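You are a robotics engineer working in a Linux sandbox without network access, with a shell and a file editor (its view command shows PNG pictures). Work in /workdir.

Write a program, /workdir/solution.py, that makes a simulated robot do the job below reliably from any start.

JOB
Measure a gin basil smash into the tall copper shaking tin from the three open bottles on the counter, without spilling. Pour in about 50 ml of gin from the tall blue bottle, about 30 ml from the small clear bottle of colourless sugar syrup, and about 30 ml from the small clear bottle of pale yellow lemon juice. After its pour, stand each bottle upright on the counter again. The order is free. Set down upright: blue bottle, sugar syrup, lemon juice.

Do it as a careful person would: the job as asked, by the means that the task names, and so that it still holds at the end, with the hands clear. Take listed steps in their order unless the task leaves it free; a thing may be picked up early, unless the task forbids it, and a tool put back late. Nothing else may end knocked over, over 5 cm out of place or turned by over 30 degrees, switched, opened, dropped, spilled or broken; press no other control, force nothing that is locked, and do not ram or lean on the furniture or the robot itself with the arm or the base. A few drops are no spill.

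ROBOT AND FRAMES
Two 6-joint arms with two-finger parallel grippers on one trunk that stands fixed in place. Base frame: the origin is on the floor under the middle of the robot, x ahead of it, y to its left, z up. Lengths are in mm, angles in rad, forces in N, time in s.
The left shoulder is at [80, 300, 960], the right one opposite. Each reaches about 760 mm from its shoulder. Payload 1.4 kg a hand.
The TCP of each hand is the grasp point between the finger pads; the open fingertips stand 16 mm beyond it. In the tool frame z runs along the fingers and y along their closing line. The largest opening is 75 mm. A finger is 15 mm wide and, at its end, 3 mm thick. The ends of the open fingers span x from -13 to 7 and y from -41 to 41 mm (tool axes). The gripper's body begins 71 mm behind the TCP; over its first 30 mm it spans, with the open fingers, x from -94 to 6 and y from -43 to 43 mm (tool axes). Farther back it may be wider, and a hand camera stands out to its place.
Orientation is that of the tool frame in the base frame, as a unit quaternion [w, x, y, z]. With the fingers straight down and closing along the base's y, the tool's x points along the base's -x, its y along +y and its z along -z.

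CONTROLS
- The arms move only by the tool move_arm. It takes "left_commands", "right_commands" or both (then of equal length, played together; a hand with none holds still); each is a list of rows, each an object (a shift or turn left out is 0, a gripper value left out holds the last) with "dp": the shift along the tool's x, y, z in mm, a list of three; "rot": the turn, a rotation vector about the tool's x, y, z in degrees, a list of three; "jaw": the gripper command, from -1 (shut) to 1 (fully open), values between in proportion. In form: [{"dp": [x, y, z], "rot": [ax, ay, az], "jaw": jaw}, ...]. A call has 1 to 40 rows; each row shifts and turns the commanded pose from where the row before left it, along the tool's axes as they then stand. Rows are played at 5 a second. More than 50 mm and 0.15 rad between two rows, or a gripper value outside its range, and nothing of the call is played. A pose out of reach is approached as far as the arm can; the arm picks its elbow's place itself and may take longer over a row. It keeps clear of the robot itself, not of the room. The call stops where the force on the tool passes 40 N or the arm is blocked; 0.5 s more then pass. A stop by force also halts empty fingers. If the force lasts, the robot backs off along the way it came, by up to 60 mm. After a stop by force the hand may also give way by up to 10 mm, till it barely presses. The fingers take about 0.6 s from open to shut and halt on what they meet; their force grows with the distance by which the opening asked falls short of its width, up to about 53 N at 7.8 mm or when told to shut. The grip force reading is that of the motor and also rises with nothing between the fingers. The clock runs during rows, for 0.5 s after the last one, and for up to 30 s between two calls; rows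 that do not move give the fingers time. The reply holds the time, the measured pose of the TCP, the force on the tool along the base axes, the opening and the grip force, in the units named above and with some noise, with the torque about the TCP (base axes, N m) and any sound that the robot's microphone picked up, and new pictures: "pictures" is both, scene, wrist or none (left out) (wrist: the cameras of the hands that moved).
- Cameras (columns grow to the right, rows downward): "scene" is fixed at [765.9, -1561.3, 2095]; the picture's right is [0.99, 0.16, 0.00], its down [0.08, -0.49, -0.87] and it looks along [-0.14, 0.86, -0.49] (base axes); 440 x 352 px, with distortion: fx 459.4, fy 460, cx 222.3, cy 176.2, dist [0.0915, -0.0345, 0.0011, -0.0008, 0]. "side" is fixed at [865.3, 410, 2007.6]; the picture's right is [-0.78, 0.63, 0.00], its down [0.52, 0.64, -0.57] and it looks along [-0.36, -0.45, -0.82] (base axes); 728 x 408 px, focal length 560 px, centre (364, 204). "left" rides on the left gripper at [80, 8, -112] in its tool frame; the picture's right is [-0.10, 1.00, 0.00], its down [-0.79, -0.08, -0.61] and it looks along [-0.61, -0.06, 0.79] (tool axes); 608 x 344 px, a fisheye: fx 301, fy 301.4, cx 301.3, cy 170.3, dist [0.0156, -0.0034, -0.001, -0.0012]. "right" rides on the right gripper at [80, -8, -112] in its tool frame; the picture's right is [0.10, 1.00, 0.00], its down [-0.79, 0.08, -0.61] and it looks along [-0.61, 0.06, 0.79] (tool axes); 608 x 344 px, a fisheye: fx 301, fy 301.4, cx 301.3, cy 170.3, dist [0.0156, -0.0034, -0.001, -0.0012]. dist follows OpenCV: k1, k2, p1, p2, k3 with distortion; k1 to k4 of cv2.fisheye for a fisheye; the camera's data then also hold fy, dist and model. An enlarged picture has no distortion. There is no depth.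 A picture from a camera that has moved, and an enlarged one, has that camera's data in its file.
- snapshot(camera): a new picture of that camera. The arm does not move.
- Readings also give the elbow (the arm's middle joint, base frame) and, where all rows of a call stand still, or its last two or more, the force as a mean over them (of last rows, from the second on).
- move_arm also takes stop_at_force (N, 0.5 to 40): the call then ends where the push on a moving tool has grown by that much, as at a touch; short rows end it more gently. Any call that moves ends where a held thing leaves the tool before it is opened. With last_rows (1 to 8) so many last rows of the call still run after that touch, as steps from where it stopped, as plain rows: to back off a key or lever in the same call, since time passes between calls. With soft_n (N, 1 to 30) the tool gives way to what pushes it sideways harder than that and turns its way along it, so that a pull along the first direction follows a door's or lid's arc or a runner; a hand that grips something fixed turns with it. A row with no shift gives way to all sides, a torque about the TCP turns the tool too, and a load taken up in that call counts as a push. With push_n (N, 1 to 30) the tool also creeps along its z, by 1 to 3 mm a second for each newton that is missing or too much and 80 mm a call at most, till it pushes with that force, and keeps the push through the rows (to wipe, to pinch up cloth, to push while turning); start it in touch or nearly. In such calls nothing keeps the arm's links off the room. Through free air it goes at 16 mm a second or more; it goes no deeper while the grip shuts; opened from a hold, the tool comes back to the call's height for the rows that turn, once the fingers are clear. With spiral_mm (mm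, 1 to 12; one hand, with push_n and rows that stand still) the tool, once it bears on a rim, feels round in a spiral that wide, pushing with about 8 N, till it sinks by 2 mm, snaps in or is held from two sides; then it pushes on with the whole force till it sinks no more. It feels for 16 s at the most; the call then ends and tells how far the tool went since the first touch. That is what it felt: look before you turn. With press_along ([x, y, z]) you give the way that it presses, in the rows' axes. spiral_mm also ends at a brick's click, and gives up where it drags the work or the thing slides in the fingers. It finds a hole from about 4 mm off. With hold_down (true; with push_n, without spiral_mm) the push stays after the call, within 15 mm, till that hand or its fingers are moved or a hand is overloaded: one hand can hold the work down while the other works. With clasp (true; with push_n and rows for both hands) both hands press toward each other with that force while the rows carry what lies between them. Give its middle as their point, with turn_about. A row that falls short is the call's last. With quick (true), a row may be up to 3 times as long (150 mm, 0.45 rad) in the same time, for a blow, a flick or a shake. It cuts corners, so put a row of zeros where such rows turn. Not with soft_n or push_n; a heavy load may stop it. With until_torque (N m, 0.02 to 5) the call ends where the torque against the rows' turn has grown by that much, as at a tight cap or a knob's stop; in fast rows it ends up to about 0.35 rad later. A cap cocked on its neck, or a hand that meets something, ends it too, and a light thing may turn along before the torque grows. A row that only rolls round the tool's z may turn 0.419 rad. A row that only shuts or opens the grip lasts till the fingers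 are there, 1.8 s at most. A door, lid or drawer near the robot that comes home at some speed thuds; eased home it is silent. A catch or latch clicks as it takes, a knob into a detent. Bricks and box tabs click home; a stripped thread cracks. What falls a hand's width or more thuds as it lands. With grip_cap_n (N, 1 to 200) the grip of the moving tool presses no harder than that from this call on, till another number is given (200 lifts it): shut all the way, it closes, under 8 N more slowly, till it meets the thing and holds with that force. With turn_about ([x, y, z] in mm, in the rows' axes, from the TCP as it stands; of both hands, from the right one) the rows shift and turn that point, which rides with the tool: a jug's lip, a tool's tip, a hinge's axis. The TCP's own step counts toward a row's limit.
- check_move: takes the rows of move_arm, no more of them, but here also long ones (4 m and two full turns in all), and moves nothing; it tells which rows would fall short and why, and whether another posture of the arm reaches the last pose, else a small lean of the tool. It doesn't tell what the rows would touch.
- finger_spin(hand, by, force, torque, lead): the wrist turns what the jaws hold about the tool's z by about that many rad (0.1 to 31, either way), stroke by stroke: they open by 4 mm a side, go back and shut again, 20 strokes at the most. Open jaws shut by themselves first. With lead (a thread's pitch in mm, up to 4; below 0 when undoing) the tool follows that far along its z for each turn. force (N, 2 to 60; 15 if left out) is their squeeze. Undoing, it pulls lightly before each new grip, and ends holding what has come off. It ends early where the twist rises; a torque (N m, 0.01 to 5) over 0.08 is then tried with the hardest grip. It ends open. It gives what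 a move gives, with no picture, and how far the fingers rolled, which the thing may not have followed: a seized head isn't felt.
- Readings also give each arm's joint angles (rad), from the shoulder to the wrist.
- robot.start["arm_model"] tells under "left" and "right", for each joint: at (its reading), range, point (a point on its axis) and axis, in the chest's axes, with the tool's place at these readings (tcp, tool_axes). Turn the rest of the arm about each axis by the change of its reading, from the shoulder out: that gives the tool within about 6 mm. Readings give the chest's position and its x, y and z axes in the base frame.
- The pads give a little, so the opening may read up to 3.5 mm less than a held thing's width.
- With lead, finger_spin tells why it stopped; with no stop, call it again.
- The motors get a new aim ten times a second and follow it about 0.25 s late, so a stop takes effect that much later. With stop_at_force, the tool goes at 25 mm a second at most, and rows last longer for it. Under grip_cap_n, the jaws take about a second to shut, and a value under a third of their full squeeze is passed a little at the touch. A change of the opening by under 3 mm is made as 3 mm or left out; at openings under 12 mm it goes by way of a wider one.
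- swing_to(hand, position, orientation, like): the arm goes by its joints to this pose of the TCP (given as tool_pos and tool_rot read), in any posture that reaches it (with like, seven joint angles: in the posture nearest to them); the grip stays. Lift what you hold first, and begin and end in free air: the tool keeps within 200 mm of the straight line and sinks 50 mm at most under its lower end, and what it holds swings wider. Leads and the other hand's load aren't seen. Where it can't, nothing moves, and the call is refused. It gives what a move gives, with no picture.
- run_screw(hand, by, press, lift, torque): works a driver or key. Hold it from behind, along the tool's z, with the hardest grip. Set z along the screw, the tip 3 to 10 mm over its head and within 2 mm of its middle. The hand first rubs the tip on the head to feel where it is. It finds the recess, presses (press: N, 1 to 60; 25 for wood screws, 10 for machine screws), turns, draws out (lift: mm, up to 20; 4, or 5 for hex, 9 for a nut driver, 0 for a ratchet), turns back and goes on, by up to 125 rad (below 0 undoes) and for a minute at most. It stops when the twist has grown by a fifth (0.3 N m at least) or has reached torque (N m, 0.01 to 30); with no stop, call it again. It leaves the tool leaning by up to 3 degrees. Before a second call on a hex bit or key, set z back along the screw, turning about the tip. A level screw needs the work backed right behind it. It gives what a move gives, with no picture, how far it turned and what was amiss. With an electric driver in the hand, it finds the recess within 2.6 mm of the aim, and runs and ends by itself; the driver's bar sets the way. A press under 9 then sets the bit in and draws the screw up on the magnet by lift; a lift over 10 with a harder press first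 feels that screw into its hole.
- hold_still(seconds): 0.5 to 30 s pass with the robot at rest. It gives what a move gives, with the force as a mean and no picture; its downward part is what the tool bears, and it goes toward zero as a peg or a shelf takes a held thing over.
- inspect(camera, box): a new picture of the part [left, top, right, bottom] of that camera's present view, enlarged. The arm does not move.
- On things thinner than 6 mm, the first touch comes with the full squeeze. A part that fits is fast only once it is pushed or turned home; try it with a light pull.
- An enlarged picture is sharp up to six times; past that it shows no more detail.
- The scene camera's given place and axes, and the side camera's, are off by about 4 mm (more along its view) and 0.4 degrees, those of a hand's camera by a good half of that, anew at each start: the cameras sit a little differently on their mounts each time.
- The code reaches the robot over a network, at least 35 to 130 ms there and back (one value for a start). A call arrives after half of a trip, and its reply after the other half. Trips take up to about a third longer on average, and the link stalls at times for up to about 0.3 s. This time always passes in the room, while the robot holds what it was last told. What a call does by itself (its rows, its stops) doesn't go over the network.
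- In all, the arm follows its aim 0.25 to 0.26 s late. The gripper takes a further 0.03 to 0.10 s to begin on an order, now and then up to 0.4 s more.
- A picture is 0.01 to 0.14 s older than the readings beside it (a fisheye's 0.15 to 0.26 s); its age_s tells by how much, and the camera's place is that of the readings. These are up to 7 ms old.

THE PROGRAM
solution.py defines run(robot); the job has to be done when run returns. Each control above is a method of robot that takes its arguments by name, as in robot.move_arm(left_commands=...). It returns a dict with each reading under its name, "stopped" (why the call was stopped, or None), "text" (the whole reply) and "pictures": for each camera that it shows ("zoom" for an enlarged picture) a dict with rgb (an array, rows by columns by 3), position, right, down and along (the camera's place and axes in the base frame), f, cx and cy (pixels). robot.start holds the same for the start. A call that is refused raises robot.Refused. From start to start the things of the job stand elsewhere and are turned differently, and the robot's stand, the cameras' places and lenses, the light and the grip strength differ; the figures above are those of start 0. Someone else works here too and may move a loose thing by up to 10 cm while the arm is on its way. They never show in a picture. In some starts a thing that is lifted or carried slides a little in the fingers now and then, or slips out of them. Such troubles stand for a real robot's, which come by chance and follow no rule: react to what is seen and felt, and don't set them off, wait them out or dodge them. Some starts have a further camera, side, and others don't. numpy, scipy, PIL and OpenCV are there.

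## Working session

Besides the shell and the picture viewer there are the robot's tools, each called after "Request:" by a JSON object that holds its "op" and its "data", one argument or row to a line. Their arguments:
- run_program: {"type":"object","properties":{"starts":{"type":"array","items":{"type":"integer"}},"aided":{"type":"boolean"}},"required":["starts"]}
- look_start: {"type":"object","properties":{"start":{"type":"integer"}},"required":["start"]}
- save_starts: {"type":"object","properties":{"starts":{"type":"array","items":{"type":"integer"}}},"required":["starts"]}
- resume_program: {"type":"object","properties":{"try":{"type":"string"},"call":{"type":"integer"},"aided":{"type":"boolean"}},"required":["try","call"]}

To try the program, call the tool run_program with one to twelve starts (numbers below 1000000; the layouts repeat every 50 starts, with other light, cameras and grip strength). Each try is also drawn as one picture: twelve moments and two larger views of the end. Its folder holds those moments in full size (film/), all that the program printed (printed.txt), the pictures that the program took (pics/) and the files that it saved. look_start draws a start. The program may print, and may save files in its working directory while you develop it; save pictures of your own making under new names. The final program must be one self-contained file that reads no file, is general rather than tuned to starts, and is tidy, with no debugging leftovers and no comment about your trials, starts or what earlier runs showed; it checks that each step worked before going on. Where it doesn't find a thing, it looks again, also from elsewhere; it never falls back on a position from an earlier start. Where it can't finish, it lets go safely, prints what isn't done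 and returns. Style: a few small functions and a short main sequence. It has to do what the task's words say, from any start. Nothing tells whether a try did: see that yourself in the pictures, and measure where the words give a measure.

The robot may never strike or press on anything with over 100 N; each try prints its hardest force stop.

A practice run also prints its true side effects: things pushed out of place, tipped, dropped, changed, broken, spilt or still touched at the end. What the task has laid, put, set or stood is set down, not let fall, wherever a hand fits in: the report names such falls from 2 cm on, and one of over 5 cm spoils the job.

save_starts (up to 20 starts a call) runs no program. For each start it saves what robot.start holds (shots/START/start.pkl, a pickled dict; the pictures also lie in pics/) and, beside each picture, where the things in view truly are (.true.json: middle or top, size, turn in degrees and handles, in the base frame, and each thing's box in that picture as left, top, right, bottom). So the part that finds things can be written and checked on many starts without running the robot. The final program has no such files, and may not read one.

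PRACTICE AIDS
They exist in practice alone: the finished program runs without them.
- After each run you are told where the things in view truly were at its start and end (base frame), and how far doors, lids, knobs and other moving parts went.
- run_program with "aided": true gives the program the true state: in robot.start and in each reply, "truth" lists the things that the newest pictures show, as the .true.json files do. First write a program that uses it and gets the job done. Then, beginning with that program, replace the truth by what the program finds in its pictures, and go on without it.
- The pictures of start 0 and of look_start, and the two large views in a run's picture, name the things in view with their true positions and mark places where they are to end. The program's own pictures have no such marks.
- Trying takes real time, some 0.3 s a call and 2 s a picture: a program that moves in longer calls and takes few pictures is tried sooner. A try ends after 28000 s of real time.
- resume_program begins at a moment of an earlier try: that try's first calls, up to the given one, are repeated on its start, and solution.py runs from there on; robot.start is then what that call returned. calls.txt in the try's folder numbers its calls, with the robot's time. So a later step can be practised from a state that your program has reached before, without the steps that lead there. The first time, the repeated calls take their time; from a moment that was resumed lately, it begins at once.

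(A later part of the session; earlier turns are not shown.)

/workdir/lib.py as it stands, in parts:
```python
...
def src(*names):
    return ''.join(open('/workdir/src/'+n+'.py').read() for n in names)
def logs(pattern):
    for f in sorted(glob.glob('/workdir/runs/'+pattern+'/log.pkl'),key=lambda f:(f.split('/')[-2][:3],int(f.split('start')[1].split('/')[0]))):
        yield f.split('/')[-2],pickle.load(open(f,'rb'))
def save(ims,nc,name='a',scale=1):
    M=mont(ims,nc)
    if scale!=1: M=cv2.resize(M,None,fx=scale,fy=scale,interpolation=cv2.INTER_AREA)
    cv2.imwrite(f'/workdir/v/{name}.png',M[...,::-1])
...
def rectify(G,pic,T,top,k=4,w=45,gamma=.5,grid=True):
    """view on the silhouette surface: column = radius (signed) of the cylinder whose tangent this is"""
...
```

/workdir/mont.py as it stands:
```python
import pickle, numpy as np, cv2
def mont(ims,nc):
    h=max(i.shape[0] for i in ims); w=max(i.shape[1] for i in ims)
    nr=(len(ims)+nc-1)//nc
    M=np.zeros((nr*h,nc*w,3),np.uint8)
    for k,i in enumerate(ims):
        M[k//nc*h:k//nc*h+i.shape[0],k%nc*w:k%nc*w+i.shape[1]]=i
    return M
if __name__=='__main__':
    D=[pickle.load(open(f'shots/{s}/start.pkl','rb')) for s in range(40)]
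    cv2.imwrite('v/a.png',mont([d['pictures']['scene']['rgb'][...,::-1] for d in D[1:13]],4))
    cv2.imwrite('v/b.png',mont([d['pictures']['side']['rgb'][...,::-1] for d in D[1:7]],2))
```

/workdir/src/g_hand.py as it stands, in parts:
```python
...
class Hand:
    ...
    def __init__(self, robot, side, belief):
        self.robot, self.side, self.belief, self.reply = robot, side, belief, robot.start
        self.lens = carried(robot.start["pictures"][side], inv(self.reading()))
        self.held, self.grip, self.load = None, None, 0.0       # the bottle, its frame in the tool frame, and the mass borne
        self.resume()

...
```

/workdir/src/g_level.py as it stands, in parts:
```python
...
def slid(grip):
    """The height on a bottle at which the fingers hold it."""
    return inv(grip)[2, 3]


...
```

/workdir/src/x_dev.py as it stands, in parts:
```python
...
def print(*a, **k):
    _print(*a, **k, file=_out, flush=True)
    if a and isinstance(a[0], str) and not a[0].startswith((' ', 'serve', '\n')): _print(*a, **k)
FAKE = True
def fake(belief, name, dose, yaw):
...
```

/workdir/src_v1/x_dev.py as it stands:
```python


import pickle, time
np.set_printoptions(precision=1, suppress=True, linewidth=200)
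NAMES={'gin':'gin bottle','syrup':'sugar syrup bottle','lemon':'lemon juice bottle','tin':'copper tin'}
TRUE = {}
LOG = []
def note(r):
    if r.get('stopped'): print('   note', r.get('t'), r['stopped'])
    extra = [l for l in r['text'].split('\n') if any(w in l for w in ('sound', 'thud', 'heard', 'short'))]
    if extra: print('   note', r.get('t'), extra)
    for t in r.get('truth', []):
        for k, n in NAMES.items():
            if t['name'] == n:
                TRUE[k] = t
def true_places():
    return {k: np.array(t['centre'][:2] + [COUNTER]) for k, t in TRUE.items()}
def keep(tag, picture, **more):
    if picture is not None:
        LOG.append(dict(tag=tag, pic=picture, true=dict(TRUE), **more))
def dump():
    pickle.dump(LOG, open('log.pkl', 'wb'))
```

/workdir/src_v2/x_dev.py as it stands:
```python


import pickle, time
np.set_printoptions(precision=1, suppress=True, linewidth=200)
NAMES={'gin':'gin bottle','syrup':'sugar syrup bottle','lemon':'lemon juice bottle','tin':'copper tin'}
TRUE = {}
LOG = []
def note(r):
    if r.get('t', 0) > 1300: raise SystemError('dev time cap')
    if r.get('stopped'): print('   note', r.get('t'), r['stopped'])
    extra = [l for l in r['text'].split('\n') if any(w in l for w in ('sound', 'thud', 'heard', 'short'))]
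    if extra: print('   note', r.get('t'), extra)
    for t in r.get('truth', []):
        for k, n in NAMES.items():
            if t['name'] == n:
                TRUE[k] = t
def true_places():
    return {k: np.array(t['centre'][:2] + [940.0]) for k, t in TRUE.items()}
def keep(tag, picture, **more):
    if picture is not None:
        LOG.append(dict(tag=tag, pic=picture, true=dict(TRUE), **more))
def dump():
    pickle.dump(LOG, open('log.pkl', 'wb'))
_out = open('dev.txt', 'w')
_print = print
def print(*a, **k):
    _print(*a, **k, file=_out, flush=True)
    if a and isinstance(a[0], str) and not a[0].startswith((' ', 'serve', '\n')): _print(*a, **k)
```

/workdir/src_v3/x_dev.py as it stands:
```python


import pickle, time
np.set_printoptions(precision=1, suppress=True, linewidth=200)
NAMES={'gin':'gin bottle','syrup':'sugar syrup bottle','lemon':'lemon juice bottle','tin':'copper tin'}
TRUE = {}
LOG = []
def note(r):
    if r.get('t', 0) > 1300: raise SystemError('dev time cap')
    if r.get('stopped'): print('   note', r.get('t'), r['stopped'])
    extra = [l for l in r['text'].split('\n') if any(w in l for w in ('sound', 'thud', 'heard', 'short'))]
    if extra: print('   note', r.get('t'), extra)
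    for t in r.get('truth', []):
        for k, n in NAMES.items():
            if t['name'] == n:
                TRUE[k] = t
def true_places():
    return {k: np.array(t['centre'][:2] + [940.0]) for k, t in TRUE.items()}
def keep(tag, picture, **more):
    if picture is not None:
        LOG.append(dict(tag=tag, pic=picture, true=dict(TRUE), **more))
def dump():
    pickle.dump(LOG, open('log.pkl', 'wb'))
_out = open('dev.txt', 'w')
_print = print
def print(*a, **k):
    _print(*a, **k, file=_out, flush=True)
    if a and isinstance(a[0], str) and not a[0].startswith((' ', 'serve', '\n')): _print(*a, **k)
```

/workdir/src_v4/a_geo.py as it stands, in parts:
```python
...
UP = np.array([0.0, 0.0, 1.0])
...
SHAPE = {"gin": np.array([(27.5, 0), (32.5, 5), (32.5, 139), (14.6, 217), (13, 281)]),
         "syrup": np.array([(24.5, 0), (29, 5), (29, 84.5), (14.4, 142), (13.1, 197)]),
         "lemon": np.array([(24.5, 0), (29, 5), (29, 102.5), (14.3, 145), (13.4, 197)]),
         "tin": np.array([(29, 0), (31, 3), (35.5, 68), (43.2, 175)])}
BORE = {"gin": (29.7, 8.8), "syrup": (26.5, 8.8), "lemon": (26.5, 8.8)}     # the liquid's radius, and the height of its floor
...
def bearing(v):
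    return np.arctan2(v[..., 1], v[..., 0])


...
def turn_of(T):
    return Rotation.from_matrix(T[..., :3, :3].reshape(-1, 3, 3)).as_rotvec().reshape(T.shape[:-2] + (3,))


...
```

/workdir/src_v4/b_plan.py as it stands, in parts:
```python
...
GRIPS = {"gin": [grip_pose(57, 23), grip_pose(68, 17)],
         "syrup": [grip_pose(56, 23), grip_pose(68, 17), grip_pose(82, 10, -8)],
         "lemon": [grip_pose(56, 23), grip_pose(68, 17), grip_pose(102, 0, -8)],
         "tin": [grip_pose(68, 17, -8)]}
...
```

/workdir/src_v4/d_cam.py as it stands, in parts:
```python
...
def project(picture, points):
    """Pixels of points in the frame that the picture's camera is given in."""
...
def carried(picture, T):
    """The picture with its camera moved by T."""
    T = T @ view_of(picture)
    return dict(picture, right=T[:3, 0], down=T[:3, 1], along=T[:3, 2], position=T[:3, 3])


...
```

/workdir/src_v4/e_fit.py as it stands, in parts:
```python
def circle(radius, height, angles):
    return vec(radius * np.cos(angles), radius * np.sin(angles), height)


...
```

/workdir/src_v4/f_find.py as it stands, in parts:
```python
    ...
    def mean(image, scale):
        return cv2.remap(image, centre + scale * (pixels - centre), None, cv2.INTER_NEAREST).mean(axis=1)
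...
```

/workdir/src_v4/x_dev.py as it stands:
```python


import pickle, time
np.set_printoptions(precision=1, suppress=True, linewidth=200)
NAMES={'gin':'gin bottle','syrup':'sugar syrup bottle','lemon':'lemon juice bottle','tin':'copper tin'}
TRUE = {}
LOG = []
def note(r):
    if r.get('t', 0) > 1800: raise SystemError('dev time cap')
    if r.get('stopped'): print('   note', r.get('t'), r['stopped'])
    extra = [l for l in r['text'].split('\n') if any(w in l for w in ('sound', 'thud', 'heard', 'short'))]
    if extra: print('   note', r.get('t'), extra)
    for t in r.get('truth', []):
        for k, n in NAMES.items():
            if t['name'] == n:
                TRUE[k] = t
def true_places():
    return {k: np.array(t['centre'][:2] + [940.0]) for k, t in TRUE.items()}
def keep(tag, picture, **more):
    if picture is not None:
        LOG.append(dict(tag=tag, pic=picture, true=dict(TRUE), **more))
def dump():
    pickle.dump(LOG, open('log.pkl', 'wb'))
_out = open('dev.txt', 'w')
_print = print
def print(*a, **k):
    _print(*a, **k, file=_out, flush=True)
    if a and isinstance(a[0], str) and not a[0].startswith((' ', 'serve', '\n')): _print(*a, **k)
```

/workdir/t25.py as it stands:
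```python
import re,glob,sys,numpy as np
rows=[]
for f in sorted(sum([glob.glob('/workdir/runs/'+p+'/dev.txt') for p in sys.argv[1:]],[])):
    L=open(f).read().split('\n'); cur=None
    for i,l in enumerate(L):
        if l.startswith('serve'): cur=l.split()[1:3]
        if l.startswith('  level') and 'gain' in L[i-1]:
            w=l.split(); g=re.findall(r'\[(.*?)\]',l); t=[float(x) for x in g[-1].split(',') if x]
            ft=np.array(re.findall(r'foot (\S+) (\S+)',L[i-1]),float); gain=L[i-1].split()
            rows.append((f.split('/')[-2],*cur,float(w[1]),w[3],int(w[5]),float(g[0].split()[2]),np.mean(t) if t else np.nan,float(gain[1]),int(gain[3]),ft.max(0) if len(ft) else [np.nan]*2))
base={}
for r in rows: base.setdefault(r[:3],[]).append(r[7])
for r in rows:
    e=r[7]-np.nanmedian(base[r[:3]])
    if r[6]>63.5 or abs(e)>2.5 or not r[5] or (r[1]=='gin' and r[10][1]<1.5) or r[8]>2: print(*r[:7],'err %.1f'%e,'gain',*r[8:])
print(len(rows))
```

```bash
cd /workdir; sed -i 's/^FAKE = True/FAKE = False/' src/x_dev.py; grep -v "sight\|aligned\|find\|  look\|   tin" runs/051_start66/dev.txt | cut -c1-150 | awk '/^serve gin/{p=1} /^serve syrup/{p=0} /^serve lemon/{p=1} p' | head -150
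```

```text
serve gin right 18 57 t 25.5 yaw 0.51
  off goal 2.0
  gap 64.4
    gain 1.3 at 40    foot 0.50 1.8
  lifted gin True [-0.3  2.2 57.4] 64.4 [ 1.5 -0.4 -6. ] [988.0, 1273.0]
  lip [-10.   12.5 220. ] -90.0 tin err [ 1.6 -3.9]
    gain 0.0 at 0    foot 0.17 4.7    foot 0.27 7.0
  level 95.4 score 3.55/0.99 seen 1 [-0.9  2.5 57.3] [1.1 2.3 0. ] [4.5, 4.9]
    gain 0.0 at 0    foot 0.17 3.9    foot 0.21 6.2
  level 96.2 score 3.98/1.10 seen 1 [-1.   2.5 57.7] [1.1 3.1 0. ] [3.7, 3.6]
    gain 0.0 at 0    foot 0.15 3.5    foot 0.22 5.9
  level 95.8 score 4.00/0.67 seen 1 [-1.2  2.4 59.3] [1.  3.5 0. ] [4.0, 3.7]
    gain 0.0 at 0    foot 0.16 3.5    foot 0.22 6.1
  level 96.6 score 5.47/0.56 seen 1 [-1.3  2.4 59.5] [1.  3.9 0. ] [3.4, 4.4]
  TIP gin vol 241.1 over 0.81 offset -0.20 got -1.1
    gain 0.0 at 0    foot 0.15 3.7    foot 0.18 5.9
  level 96.4 score 3.41/0.75 seen 1 [-1.5  2.6 59.7] [0.8 3.9 0. ] [3.4, 3.8]
    gain 0.0 at 0    foot 0.16 3.5    foot 0.19 6.2
  level 95.8 score 4.42/0.65 seen 1 [-1.6  2.5 59.8] [0.8 4.  0. ] [2.6, 3.7]
  TIP gin vol 242.2 over 2.02 offset 0.42 got 0.3
    gain 0.0 at 0    foot 0.17 3.2    foot 0.21 6.6
  level 91.4 score 3.35/0.80 seen 1 [-1.4  2.5 60.7] [0.7 5.3 0. ] [3.0, 4.2]
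    gain 0.0 at 0    foot 0.16 2.9    foot 0.20 6.0
  level 92.4 score 3.36/0.92 seen 1 [-1.6  2.6 61.3] [0.7 5.5 0. ] [2.0, 3.0]
  TIP gin vol 241.9 over 3.05 offset 1.45 got 11.6
    gain 0.0 at 0    foot 0.17 3.3    foot 0.21 6.2
  level 84.4 score 3.72/0.87 seen 1 [-1.7  2.7 61.3] [0.7 5.8 0. ] [2.6, 3.0]
    gain 0.0 at 0    foot 0.16 3.0    foot 0.24 6.3
  level 84.4 score 3.78/0.72 seen 1 [-1.7  2.7 61. ] [0.6 6.  0. ] [2.1, 3.4]
  TIP gin vol 230.3 over 3.27 offset 1.91 got 20.8
    gain 0.0 at 0    foot 0.17 4.3    foot 0.15 5.8
  level 82.6 score 3.48/0.70 seen 1 [-1.6  2.8 69. ] [0.7 6.4 0. ] [2.0, 2.7]
    gain 0.0 at 0    foot 0.20 4.3    foot 0.14 5.9
  level 82.4 score 3.57/0.69 seen 1 [-1.6  2.9 68.9] [0.7 6.8 0. ] [2.0, 3.0]
  TIP gin vol 209.5 over 2.78 offset 1.90 got 5.3
 put gin [0. 0.] yaw 0.60
serve gin right 18 57 t 280.4 yaw 0.52
  off goal 0.8
  gap 60.0
    gain 0.3 at 24    foot 0.50 4.0
  lifted gin True [-1.9  2.  62.2] 59.6 [ 2.6  0.6 -0.5] [990.0, 1273.0]
  lip [-10.   12.5 220. ] -90.0 tin err [ 1.9 -3.9]
    gain 0.0 at 0    foot 0.16 6.9    foot 0.16 6.3
  level 75.8 score 7.03/0.77 seen 1 [-1.2  2.3 62.1] [0.1 1.3 0. ] [3.5, 3.4]
    gain 0.0 at 0    foot 0.16 6.4    foot 0.15 6.3
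  level 76.0 score 6.72/0.71 seen 1 [-1.5  2.2 62. ] [0.1 1.6 0. ] [3.2, 3.9]
  DOUBT gin 204.2350420824302 185.94533682131706
 put gin [0. 0.] yaw 0.61
serve gin right 18 57 t 348.6 yaw 0.61
  off goal 1.3
  gap 59.6
    gain 0.0 at 0    foot 0.46 0.8
  lifted gin True [-0.3  2.5 57.3] 59.6 [2.8 1.1 0.4] [996.0, 1279.0]
  lip [-10.   12.5 220. ] -90.0 tin err [ 2.  -4.1]
    gain 0.0 at 0    foot 0.16 4.8    foot 0.22 6.2
  level 76.6 score 6.04/0.74 seen 1 [-0.2  2.4 57.7] [0.3 1.9 0. ] [2.4, 3.5]
    gain 0.0 at 0    foot 0.18 4.3    foot 0.23 6.4
  level 76.8 score 7.19/0.94 seen 1 [-0.4  2.5 57.8] [0.4 2.5 0. ] [2.2, 3.3]
 put gin [0. 0.] yaw 0.61
serve lemon left 12 56 t 13.4 yaw -0.24
  off goal 1.7
  gap 55.2
    gain 0.0 at 0    foot -0.04 5.8
  lifted lemon True [ 4.5  2.7 57.9] 55.2 [  0.6   0.5 -15.5] [979.0, 1179.0]
  lip [-12.9  16.3 257. ] -105.0 tin err [ 2.4 -4.5]
    gain 0.0 at 0    foot -0.00 7.3    foot 0.02 5.6
  level 58.0 score 3.43/0.70 seen 1 [ 7.   2.9 58.4] [-0.2  1.4 -0. ] [2.9, 3.6]
    gain 0.0 at 0    foot -0.01 6.8    foot 0.01 5.4
  level 58.2 score 4.03/0.67 seen 1 [ 7.1  3.  58.6] [-0.2  1.9 -0. ] [3.5, 3.5]
    gain 0.0 at 0    foot 0.06 6.8    foot -0.01 7.4
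  level 57.2 score 4.08/0.64 seen 1 [ 7.3  2.9 64. ] [-0.2  4.6 -0. ] [2.8, 3.2]
    gain 0.0 at 0    foot 0.03 4.7    foot 0.01 6.7
  level 57.4 score 2.48/0.60 seen 1 [ 7.6  3.1 63.9] [-0.3  5.6 -0. ] [2.8, 3.0]
  TIP lemon vol 108.8 over 3.64 offset 1.40 got 1.8
    gain 0.0 at 0    foot 0.05 5.7    foot 0.00 6.9
  level 48.2 score 4.10/0.66 seen 1 [ 8.1  3.2 66.3] [-0.2  7.  -0. ] [1.8, 2.5]
    gain 0.0 at 0    foot 0.04 5.2    foot -0.01 6.3
  level 48.0 score 4.43/0.75 seen 1 [ 8.5  3.3 66.3] [-0.2  7.4 -0. ] [1.9, 3.0]
  TIP lemon vol 107.0 over 5.14 offset 2.43 got 20.3
 put lemon [-96.3 -25.4] yaw -0.32
serve lemon right 17 56 t 693.4 yaw 0.41
  off goal 1.4
  gap 54.3
    gain 0.0 at 0    foot 0.01 7.3
  lifted lemon True [ 2.8  2.8 59.2] 54.3 [  2.   -2.9 -20.1] [973.0, 1173.0]
  lip [ -1.8 -15.9 265. ] 90.0 tin err [ 2.2 -4.3]
    gain 0.0 at 0    foot -0.01 5.6    foot -0.02 5.5
  level 45.8 score 2.55/0.70 seen 1 [ 1.6  3.1 59.2] [ 0.2 -0.  -0. ] [-0.7, 0.4]
    gain 0.0 at 0    foot -0.01 5.6    foot -0.02 5.2
  level 45.6 score 2.92/0.75 seen 1 [ 1.7  3.1 59.5] [0.2 0.3 0. ] [-1.0, 0.6]
  DOUBT lemon 86.70300923064896 81.40816897228872
 put lemon [0. 0.] yaw 0.41
serve lemon right 16 56 t 892.6 yaw 0.42
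  off goal 0.2
  gap 53.4
    gain 29.6 at 74
  lifted lemon False [  4.4   2.3 119.9] 53.4 [ 2.5 -2.5  2.8] [943.0, 1141.0]
   down 103.76545645398414 114.16946300776999 53.4
   down 88.76545645398414 113.65251400465081 53.4
serve lemon right 16 56 t 919.6 yaw 0.42
  off goal 0.6
  gap 53.6
    gain 0.0 at 0    foot 0.01 4.6
  lifted lemon True [ 2.6  2.  55. ] 53.6 [  1.5  -1.7 -15.5] [983.0, 1181.0]
  lip [  0.8 -16.  265. ] 90.0 tin err [ 2.  -4.4]
    gain 0.0 at 0    foot -0.03 4.9    foot -0.02 5.8
  level 45.6 score 3.13/0.82 seen 1 [ 3.8  2.7 54.9] [0.1 0.4 0. ] [-0.8, 0.3]
    gain 0.0 at 0    foot -0.03 4.5    foot -0.02 4.9
  level 45.8 score 2.92/0.72 seen 1 [ 3.8  2.8 55.1] [0.1 0.7 0. ] [-0.9, 0.6]
    gain 0.0 at 0    foot -0.04 4.6    foot -0.02 5.1
  level 45.6 score 2.69/0.89 seen 1 [ 3.8  3.  55.3] [0.1 0.6 0. ] [-0.7, 0.7]
    gain 0.0 at 0    foot -0.03 4.6    foot -0.03 5.2
  level 45.6 score 2.31/0.76 seen 1 [ 3.9  2.9 55.5] [0.1 0.7 0. ] [-0.8, 0.1]
  TIP lemon vol 81.4 over 1.77 offset 1.40 got 0.2
    gain 0.0 at 0    foot -0.03 4.6    foot -0.02 4.9
  level 45.6 score 3.11/0.84 seen 1 [ 4.   3.1 55.1] [0.1 0.6 0. ] [-1.2, 0.5]
    gain 0.0 at 0    foot -0.03 4.8    foot -0.03 4.9
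  level 46.2 score 2.14/0.76 seen 1 [ 4.1  3.  55.3] [0.1 0.6 0. ] [-1.2, 0.3]
  TIP lemon vol 81.2 over 2.35 offset 1.44 got -0.7
    gain 0.0 at 0    foot -0.04 5.1    foot -0.02 5.4
  level 45.4 score 4.12/0.92 seen 1 [ 4.1  2.9 54.8] [ 0.1  0.3 -0. ] [-0.6, 1.6]
    gain 0.0 at 0    foot -0.03 5.3    foot -0.01 5.5
  level 45.4 score 3.34/0.85 seen 1 [ 4.   2.8 54.5] [ 0.1  0.1 -0. ] [-0.6, 1.4]
  TIP lemon vol 81.8 over 2.85 offset 1.86 got 1.1
    gain 0.0 at 0    foot -0.04 5.3    foot -0.01 5.3
  level 45.2 score 4.19/0.96 seen 1 [ 4.1  2.8 54.9] [ 0.1  0.2 -0. ] [-0.8, 0.7]
    gain 0.0 at 0    foot -0.04 5.1    foot -0.02 5.6
  level 45.2 score 3.90/0.88 seen 1 [ 4.1  2.9 54.8] [ 0.1  0.3 -0. ] [-0.7, 1.2]
  TIP lemon vol 80.7 over 2.98 offset 2.11 got 0.4
 put lemon [0. 0.] yaw 0.42
 cpu 309.432098117
gin: 53 of 50 ml poured 
syrup: 28 of 30 ml poured 
lemon: 28 of 30 ml poured 
```

```bash
cd /workdir; python t25.py '051*' '052*' | awk '{e=$9; if (e>2.2||e<-2.2||$6==0) print}' | cut -c1-150
```

```text
051_start58 syrup right 55.2 4.23/1.81 0 66.9 err -10.8 gain 0.0 0 [0.01 0.5 ]
051_start59 lemon left 41.6 2.82/2.80 1 63.9 err -3.1 gain 2.1 2 [0.  6.1]
051_start69 syrup left 46.2 3.48/1.58 0 78.7 err -2.0 gain 4.1 2 [-0.   0.4]
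051_start69 syrup left 42.2 3.07/2.67 1 65.7 err 2.5 gain 4.4 4 [0.  8.4]
594
```

```bash
cd /workdir; cat > t45.py <<'E'
from lib import *
exec(src('a_geo','b_plan','d_cam','e_fit','g_level')); G=globals()
run,name,ks=sys.argv[1],sys.argv[2],eval(sys.argv[3])
for n,L in logs(run):
    E=[e for e in L if e['tag']=='level' and e['name']==name]; ims=[]
    for j in (0,1):
      for k in ks:
        e=E[k]; p=carried(e['pictures'][j],inv(e['grip'])); im=(255*(p['rgb']/255.)**.6).astype(np.uint8).copy()
        up=e['ups'][j]@e['grip'][:3,:3]; ring=circle(BORE[name][0],0,bearing(p['position'])+np.linspace(-1.2,1.2,9))
        for h,c in ((e['level'],(255,0,0)),):
            for u,v in project(p,ring+(h-(ring@up/up[2])[:,None])*UP): cv2.circle(im,(int(u),int(v)),2,c,-1)
        for u,v in project(p,circle(*BORE[name],bearing(p['position'])+np.linspace(-1.2,1.2,9))): cv2.circle(im,(int(u),int(v)),2,(0,255,0),-1)
        cv2.putText(im,'%d: %.1f @%.0f'%(k,e['level'],slid(e['grip'])),(130,30),0,.8,(255,255,0),2); ims.append(im[:480,110:520])
    save(ims,len(ks))
E
python t45.py 051_start66 gin '[7,9,11,13]'
```

```text
(no output)
```

View /workdir/v/a.png

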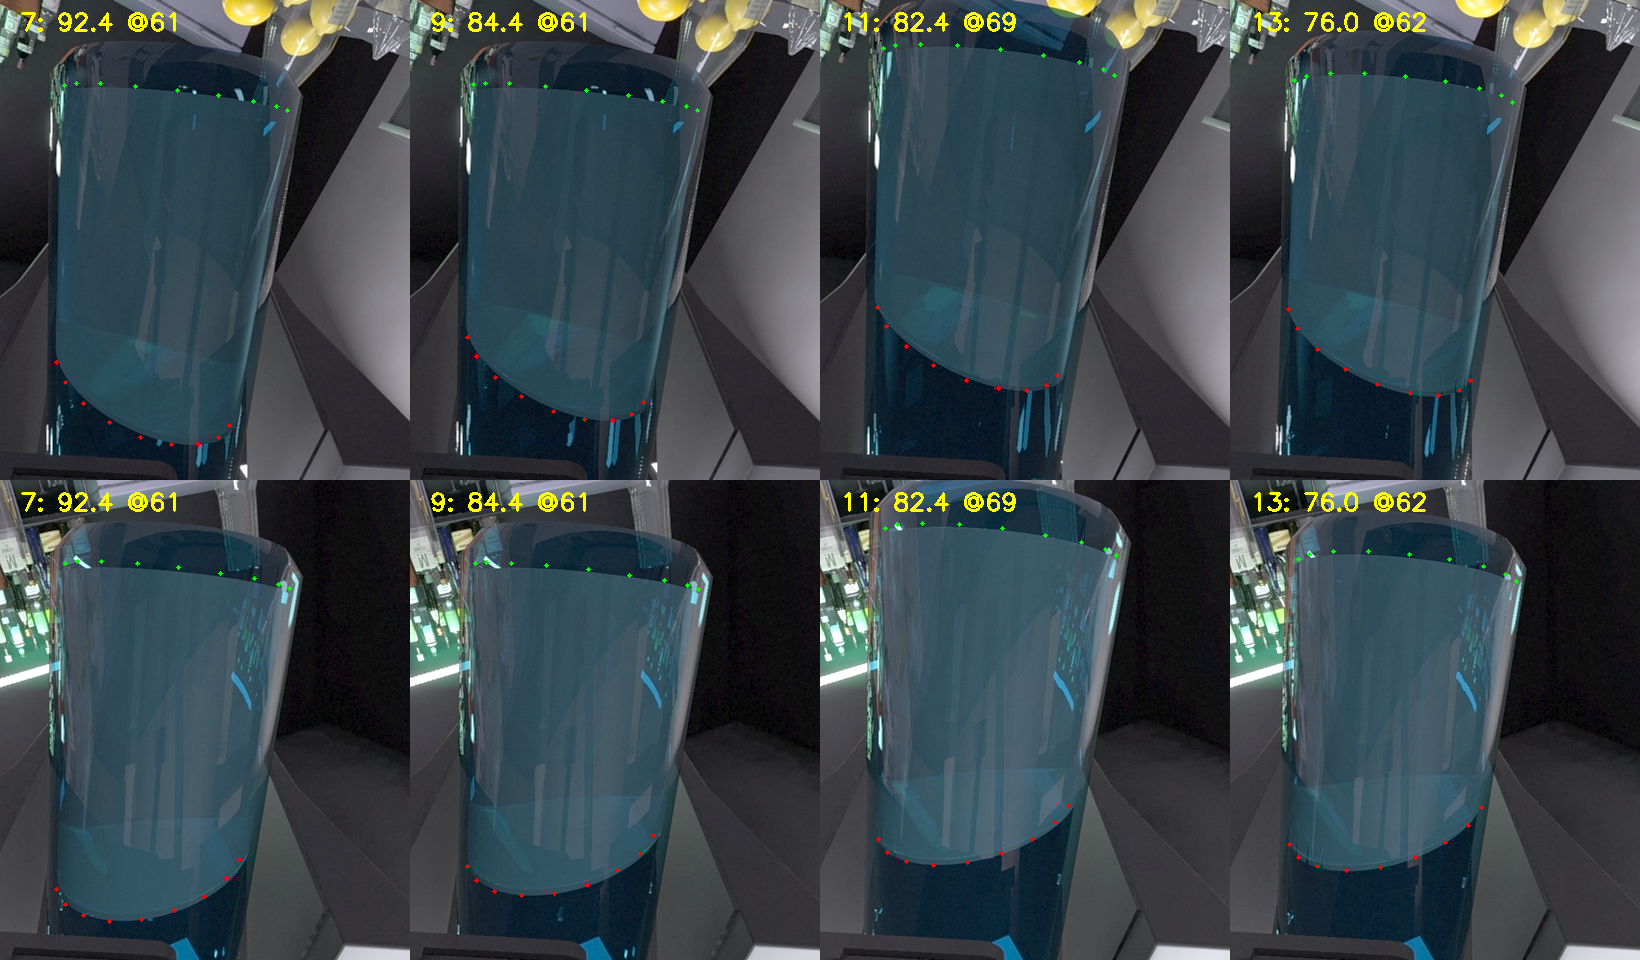

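```bash
cd /workdir; cat > t46.py <<'E'
from lib import *
exec(src('a_geo','b_plan'))
for n,L in logs(sys.argv[1]):
    prev=None
    for e in L:
        if e['tag']!='level': continue
        name=e['name']; c=np.mean([(inv(t['tool'])@(t['centre']+[1])) for t in e['truths'] if 'centre' in t],axis=0)
        if e['fresh']: G0=min(GRIPS[name],key=lambda g:abs(inv(g)[2,3]-inv(e['grip'])[2,3])); print('\n',n,name,e['side'],end=': ')
        fitc=(inv(G0)@e['grip']@[0,0,SHAPE[name][-1,1]/2,1]); tc=inv(G0)@c
        print('%.1f/%.1f/%.1f'%(np.degrees(turn_of(inv(G0)@e['grip']))[1],fitc[0],tc[0]),end='  ')
E
python t46.py '051_start6[1-6]' | cut -c1-260
```

```text
 051_start61 gin right: 1.0/9.0/11.2  1.7/10.5/11.0  1.8/11.0/11.3  2.2/11.8/11.2  2.1/12.0/11.1  2.4/12.6/10.8  2.2/12.6/11.8  2.3/12.8/11.1  2.4/13.2/11.1  2.5/13.4/11.7  2.6/13.5/11.1  2.5/13.5/10.7  2.6/13.7/11.0  2.4/13.6/11.3  2.5/13.7/11.6  2.4/13.7/11.
 051_start61 syrup right: 0.7/-1.5/-6.2  0.7/-1.5/-6.0  
 051_start61 syrup right: 0.6/-1.4/-5.9  0.8/-1.3/-5.8  1.0/-1.2/-5.3  1.2/-1.2/-5.6  1.1/-1.3/-6.0  1.0/-1.3/-5.7  1.2/-1.3/-5.3  1.0/-1.4/-5.4  1.1/-1.3/-5.4  1.0/-1.4/-5.5  
 051_start61 lemon left: 0.6/0.1/3.3  0.7/0.1/2.4  0.7/0.1/2.5  1.3/0.4/2.3  0.9/0.1/2.0  0.6/-0.1/2.1  1.1/0.3/2.1  0.6/-0.0/1.7  0.5/-0.1/1.9  0.5/-0.2/2.3  
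 051_start62 gin right: 2.2/3.3/-0.3  2.9/4.4/-0.2  3.0/4.6/-0.2  3.1/4.8/-0.6  3.2/5.1/-0.3  3.2/5.1/-0.7  3.2/5.2/-0.5  3.0/5.0/-0.2  3.2/5.3/-0.6  3.2/5.3/-0.5  3.1/5.2/-0.3  3.1/5.4/-0.2  3.1/5.4/-0.5  3.2/5.5/-0.3  
 051_start62 lemon left: 0.5/-1.4/-0.0  0.6/-1.4/-0.6  0.8/-1.3/-0.2  0.7/-1.3/0.3  0.6/-1.4/-0.2  0.9/-1.3/0.1  0.8/-1.4/0.1  0.7/-1.6/0.1  0.7/-1.5/0.2  0.6/-1.7/0.3  
 051_start62 syrup left: 0.3/-0.5/-1.0  0.5/-0.5/-0.9  0.5/-0.5/-0.9  0.4/-0.6/-1.0  0.5/-0.6/-0.9  0.5/-0.5/-1.2  0.7/-0.4/-0.9  0.6/-0.5/-1.2  0.7/-0.4/-1.0  0.6/-0.5/-1.2  
 051_start63 gin right: 1.0/6.9/-0.4  1.4/7.6/-0.4  1.5/8.1/0.1  1.5/8.4/-0.2  1.7/8.9/-0.5  1.7/9.0/-0.8  1.8/9.2/-0.5  1.7/9.3/-0.8  1.8/9.5/-0.4  1.7/9.4/-0.8  
 051_start63 syrup right: 0.4/0.2/-11.1  0.7/0.4/-11.1  
 051_start63 syrup right: 0.9/1.2/-9.6  1.2/1.5/-9.6  1.3/1.5/-9.3  1.4/1.6/-8.8  1.2/1.5/-9.4  1.2/1.5/-9.4  1.1/1.6/-8.7  1.3/1.8/-8.8  
 051_start63 lemon left: 0.3/0.4/-4.5  0.3/0.3/-4.6  0.2/0.3/-4.4  0.3/0.4/-4.2  0.1/0.3/-4.0  0.2/0.3/-3.9  -0.0/0.2/-3.9  -0.0/0.2/-4.2  0.2/0.4/-3.9  0.1/0.3/-4.0  
 051_start63 syrup right: 0.8/1.2/-9.8  1.1/1.4/-9.7  1.4/1.6/-9.8  1.5/1.8/-10.3  
 051_start64 gin left: 1.9/7.5/5.3  2.4/8.6/5.1  2.7/9.2/5.3  2.8/9.6/5.4  2.6/9.6/5.7  3.0/10.3/4.7  2.7/10.1/5.1  2.9/10.4/5.0  2.9/10.6/5.5  3.0/10.7/5.0  3.2/11.0/5.5  3.1/10.9/5.4  2.9/10.8/5.8  2.9/10.8/4.8  
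 051_start64 syrup right: 0.1/-0.6/2.1  0.1/-0.5/1.9  0.2/-0.5/2.0  0.3/-0.4/2.3  0.2/-0.4/1.9  0.4/-0.3/2.0  0.2/-0.4/1.8  0.2/-0.4/2.0  0.7/-0.0/2.2  0.5/-0.2/1.8  0.5/-0.2/2.5  0.4/-0.2/2.1  
 051_start64 lemon left: 0.5/-0.1/-4.7  0.7/-0.1/-4.7  0.8/-0.2/-4.9  1.0/-0.2/-5.2  
 051_start64 lemon left: 0.9/0.7/-4.3  1.2/0.9/-4.4  1.1/0.9/-4.2  1.4/1.0/-4.6  1.6/1.1/-4.5  1.4/1.1/-4.6  2.4/1.2/-4.6  2.8/1.2/-4.4  2.7/1.0/-4.7  2.5/0.8/-5.0  
 051_start65 gin right: -7.0/-4.5/-1.1  -7.3/-4.1/-1.8  
 051_start65 gin left: 0.2/7.4/8.6  0.4/8.0/8.1  1.2/9.2/7.8  1.6/9.8/8.0  1.7/10.0/8.1  1.9/10.4/7.8  1.8/10.3/7.5  1.9/10.5/7.1  1.9/10.6/7.0  1.7/10.4/7.2  1.9/10.8/7.4  1.8/10.7/7.0  
 051_start65 lemon right: -0.0/-2.0/-4.5  -0.1/-2.3/-5.4  
 051_start65 lemon right: -0.0/0.3/-2.7  0.2/0.5/-3.9  1.4/1.1/-5.9  1.7/1.1/-6.1  1.9/1.2/-6.0  1.6/0.8/-6.3  1.5/0.7/-6.4  1.4/0.5/-6.2  1.5/0.5/-6.9  1.4/0.4/-7.3  1.4/0.2/-7.2  1.7/0.2/-7.7  
 051_start65 syrup right: 1.1/-0.5/-0.5  1.6/-0.1/-0.6  1.1/-0.8/-2.8  0.8/-1.1/-3.3  0.7/-1.3/-2.5  0.5/-1.5/-3.0  -0.2/-2.0/-3.3  -0.3/-2.2/-3.1  
 051_start65 syrup right: 1.3/2.4/2.5  2.0/2.8/2.3  1.8/2.8/2.4  2.0/3.0/2.4  2.6/3.1/0.8  2.7/3.0/0.5  2.1/2.2/0.8  1.9/1.9/0.6  
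 051_start66 gin right: 2.3/7.3/6.6  3.1/8.4/6.7  3.5/9.1/7.4  3.9/9.7/6.7  3.9/10.0/7.3  4.0/10.2/7.2  5.3/11.7/5.5  5.5/12.2/5.1  5.8/12.6/5.3  6.0/13.0/5.0  6.4/12.6/3.2  6.8/13.0/3.1  
 051_start66 gin right: 1.3/6.0/5.6  1.6/6.7/5.5  
 051_start66 gin right: 1.9/5.8/4.6  2.5/7.0/4.6  
 051_start66 syrup right: 0.2/-0.0/3.4  0.7/0.1/2.9  0.9/-0.0/1.2  1.0/-0.1/1.7  0.8/-0.5/1.8  0.5/-0.8/2.0  -0.8/-1.9/-0.0  -1.2/-2.3/-0.4  -1.4/-2.4/-0.4  -1.6/-2.6/-0.1  
 051_start66 syrup right: 0.5/0.2/3.9  0.7/0.3/3.2  0.7/0.4/3.9  0.8/0.4/3.4  
 051_start66 lemon left: 1.4/-3.0/-7.9  1.9/-2.8/-7.8  4.6/-1.6/-11.1  5.6/-1.2/-11.1  7.0/-1.1/-12.4  7.4/-1.3/-12.6  
 051_start66 lemon right: -0.0/1.4/1.3  0.3/1.5/0.8  
 051_start66 lemon right: 0.4/-0.5/-1.9  0.7/-0.3/-1.5  0.6/-0.4/-1.3  0.7/-0.4/-1.9  0.6/-0.6/-1.5  0.6/-0.6/-1.9  0.3/-0.8/-1.8  0.1/-0.9/-2.2  0.2/-0.9/-1.9  0.3/-0.9/-1.8  
```

```bash
cd /workdir; cat > t47.py <<'E'
from lib import *
exec(src('a_geo','b_plan'))
rows=[]
for pat in sys.argv[1:]:
  for n,L in logs(pat):
    prev=None
    for e in L:
        if e['tag']!='level': continue
        if not all('centre' in t for t in e['truths']): prev=None; continue
        name=e['name']; cs=[(inv(t['tool'])@(t['centre']+[1]))[:3] for t in e['truths']]
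        ext=[t['foot_top_z'][1]-t['foot_top_z'][0] for t in e['truths']]
        if not e['fresh'] and prev is not None:
            d=np.array(cs)-prev[0]
            if norm(d[0]-d[1])<2.5: rows.append((n,name,e['side'],d.mean(0),np.degrees(turn_of(inv(prev[1])@e['grip']))[1],np.mean(ext)-prev[2],e['level']))
        prev=np.array(cs),e['grip'],np.mean(ext)
print(len(rows))
for r in sorted(rows,key=lambda r:(r[1],norm(r[3]))):
    if norm(r[3])>2.2: print(r[0],r[1],r[2],'tool d',r[3],'angle %.0f'%np.degrees(np.arctan2(r[3][2],r[3][0])),'fit dpitch %.1f'%r[4],'dext',r[5])
E
python t47.py '04[3-9]*' '05*'
```

```text
957
045_start36 gin left tool d [ 1.2 -1.9 -0.6] angle -26 fit dpitch 0.4 dext 2.0
047_start36 gin right tool d [ 2.3 -0.3  1. ] angle 24 fit dpitch -0.0 dext -0.5
045_start36 gin left tool d [2.5 0.7 0.3] angle 8 fit dpitch -0.4 dext 0.0
051_start65 gin left tool d [ 2.6 -0.   0.8] angle 18 fit dpitch -0.1 dext 0.5
051_start60 gin right tool d [ 2.5 -0.7  0.9] angle 19 fit dpitch -0.4 dext 0.5
047_start36 gin right tool d [2.7 0.4 0.8] angle 17 fit dpitch -0.1 dext -0.5
047_start36 gin right tool d [3.  0.2 0. ] angle 0 fit dpitch -0.4 dext 1.0
051_start66 gin right tool d [1.4 2.6 1.3] angle 43 fit dpitch 0.4 dext 0.5
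043_start21 gin left tool d [3.3 0.  0.2] angle 4 fit dpitch -0.3 dext 0.5
051_start69 gin right tool d [2.6 1.1 2.1] angle 40 fit dpitch -0.4 dext 0.0
050_start0 gin left tool d [ 3.8 -0.1  1.2] angle 18 fit dpitch 0.5 dext 0.0
051_start60 gin right tool d [3.6 1.1 1.3] angle 20 fit dpitch -1.3 dext 1.5
050_start19 gin right tool d [-1.5 -1.7  3.3] angle 114 fit dpitch 1.5 dext 0.5
051_start60 gin right tool d [ 4.4 -1.   1.8] angle 23 fit dpitch -0.1 dext 0.0
050_start19 gin right tool d [4.7 0.9 1.6] angle 19 fit dpitch 0.4 dext 0.5
047_start36 gin left tool d [4.9 0.2 1.5] angle 17 fit dpitch -0.5 dext -0.5
050_start0 gin left tool d [ 5.2 -0.8  1.4] angle 15 fit dpitch 0.3 dext 0.0
047_start37 gin left tool d [ 5.3 -0.2  1.7] angle 18 fit dpitch -1.4 dext 0.0
047_start36 gin left tool d [5.7 0.7 1.8] angle 18 fit dpitch -0.3 dext 1.0
050_start0 gin left tool d [6.  0.4 1.4] angle 13 fit dpitch -1.3 dext 0.5
043_start23 gin right tool d [ 6.  -0.5  2. ] angle 18 fit dpitch -0.1 dext 0.0
045_start35 gin right tool d [6.3 0.4 1.6] angle 14 fit dpitch -0.0 dext 0.5
045_start35 gin right tool d [6.5 0.4 1.9] angle 16 fit dpitch -0.1 dext 0.0
045_start36 gin left tool d [7.3 0.9 1.4] angle 11 fit dpitch -0.2 dext 0.5
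051_start66 gin right tool d [ 7.5 -0.3  1.1] angle 9 fit dpitch 0.4 dext 0.0
051_start59 gin left tool d [ 6.9 -2.4  2.9] angle 23 fit dpitch 0.1 dext 0.5
050_start0 gin left tool d [9.  0.2 2.8] angle 17 fit dpitch -0.7 dext 0.0
050_start0 gin left tool d [10.8 -0.1  1.7] angle 9 fit dpitch -0.9 dext 0.5
050_start0 gin left tool d [11.1 -0.3  1.9] angle 10 fit dpitch -0.8 dext 0.5
043_start23 gin right tool d [13.5  0.3  4.9] angle 20 fit dpitch -0.7 dext -0.5
045_start36 lemon left tool d [ 0.3 -0.5 -2.2] angle -83 fit dpitch 0.7 dext 0.5
051_start59 lemon left tool d [ 2.6  0.1 -0.2] angle -3 fit dpitch 0.1 dext 0.0
051_start59 lemon left tool d [ 1.6 -0.5 -3. ] angle -62 fit dpitch 0.2 dext 0.0
051_start65 lemon right tool d [ 3.4 -0.8  0.7] angle 12 fit dpitch 0.1 dext -1.0
050_start50 lemon left tool d [ 0.9  0.2 -3.4] angle -75 fit dpitch 1.3 dext 0.0
045_start36 lemon left tool d [ 1.4 -0.3 -3.4] angle -68 fit dpitch 1.3 dext -1.0
051_start59 lemon left tool d [ 2.3 -0.3 -3.2] angle -54 fit dpitch 1.2 dext 1.5
051_start60 lemon left tool d [-3.3 -0.7 -3.7] angle -132 fit dpitch -0.0 dext 1.5
050_start0 lemon right tool d [ 4.9 -0.2  1.3] angle 14 fit dpitch 0.2 dext 0.5
045_start36 lemon left tool d [ 4.7  0.2 -2.1] angle -25 fit dpitch 3.8 dext -1.5
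051_start66 lemon left tool d [ 5.  -0.3 -1.5] angle -16 fit dpitch 2.6 dext 0.5
051_start65 lemon right tool d [ 6.  -0.6  2.6] angle 24 fit dpitch -0.0 dext 0.0
050_start19 lemon left tool d [ 6.4 -0.1  2.6] angle 22 fit dpitch -1.3 dext 1.0
050_start0 lemon right tool d [ 7.3  0.3 -2.9] angle -22 fit dpitch 1.0 dext -0.5
051_start69 lemon left tool d [8.8 0.6 0.2] angle 1 fit dpitch 1.2 dext -0.5
051_start67 lemon left tool d [9.2 1.7 1.1] angle 7 fit dpitch -3.0 dext -0.5
050_start50 syrup left tool d [ 1.3 -0.5 -1.9] angle -56 fit dpitch 1.7 dext -1.0
051_start69 syrup left tool d [2.6 0.1 0.1] angle 2 fit dpitch -0.3 dext 0.0
051_start69 syrup left tool d [ 2.5 -0.4 -0.8] angle -17 fit dpitch -0.4 dext 0.0
050_start50 syrup left tool d [ 2.8 -0.1 -0.7] angle -14 fit dpitch 2.1 dext -1.0
051_start67 syrup right tool d [ 2.5 -0.  -2.1] angle -40 fit dpitch 3.1 dext 0.5
050_start19 syrup left tool d [ 3.3 -0.6  0. ] angle 0 fit dpitch -0.9 dext -0.5
050_start0 syrup right tool d [ 3.8  0.2 -0.1] angle -1 fit dpitch -0.7 dext 1.0
051_start65 syrup right tool d [3.4 1.1 1.7] angle 27 fit dpitch -0.6 dext 0.0
051_start65 syrup right tool d [ 4.2 -0.4 -0.5] angle -7 fit dpitch -0.5 dext 0.0
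051_start59 syrup left tool d [ 4.3 -0.4 -0.4] angle -5 fit dpitch -0.7 dext 0.5
051_start66 syrup right tool d [4.2 0.2 1.7] angle 22 fit dpitch -0.2 dext 0.0
051_start65 syrup right tool d [ 4.4 -0.1  1.5] angle 19 fit dpitch -0.7 dext -0.5
043_start23 syrup right tool d [ 4.1 -0.5  2.3] angle 30 fit dpitch -0.2 dext 0.0
043_start23 syrup right tool d [4.6 0.5 2.1] angle 25 fit dpitch -0.5 dext 0.0
051_start66 syrup right tool d [5.8 0.9 0.2] angle 2 fit dpitch -1.3 dext 0.5
045_start36 syrup right tool d [5.9 0.4 2. ] angle 19 fit dpitch -1.1 dext 0.0
051_start59 syrup left tool d [ 6.5 -0.6  1.4] angle 12 fit dpitch -0.9 dext -0.5
051_start59 syrup left tool d [6.1 0.  2.9] angle 25 fit dpitch -0.9 dext 0.0
051_start69 syrup left tool d [10.5 -0.1  3.9] angle 21 fit dpitch -0.3 dext -0.5
051_start69 syrup left tool d [11.4  0.1  3.3] angle 16 fit dpitch 1.1 dext 0.0
043_start21 syrup left tool d [11.5 -0.7  4.2] angle 20 fit dpitch 2.6 dext 0.0
```

```bash
cd /workdir; cat > t48.py <<'E'
from lib import *
exec(src('a_geo','b_plan','d_cam','e_fit','g_level')); G=globals()
ims=[]
for run,name,ks in eval(sys.argv[1]):
  for n,L in logs(run):
    E=[e for e in L if e['tag']=='level' and e['name']==name]
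    for k in ks:
        e=E[k]; im=np.mean([rectify(G,p,e['grip'],125,k=6,w=40,grid=False) for p in e['pictures']],axis=0)
        im=np.clip((im-im.mean())*1.8+110,0,255).astype(np.uint8)
        for r,c in ((SHAPE[name][2,0],(255,0,0)),(BORE[name][0],(0,255,0))):
            for s in(-1,1): im[::12,int((40+s*r)*6)]=c
        im=np.hstack([im[:,10:110],im[:,-110:-10]]).copy()
        for y in range(0,130,20): cv2.putText(im,str(y),(85,(135-y)*6),0,.4,(255,255,0))
        cv2.putText(im,'%s p%.1f'%(run[-2:],np.degrees(turn_of(inv(GRIPS[name][0])@e['grip']))[1]),(40,20),0,.6,(255,255,0),2); ims.append(im)
save(ims,len(ims))
E
python t48.py "[('051_start66','gin',[0,9,11,13]),('051_start61','gin',[0,12]),('051_start62','gin',[12]),('051_start65','gin',[1])]"
```

```text
(no output)
```

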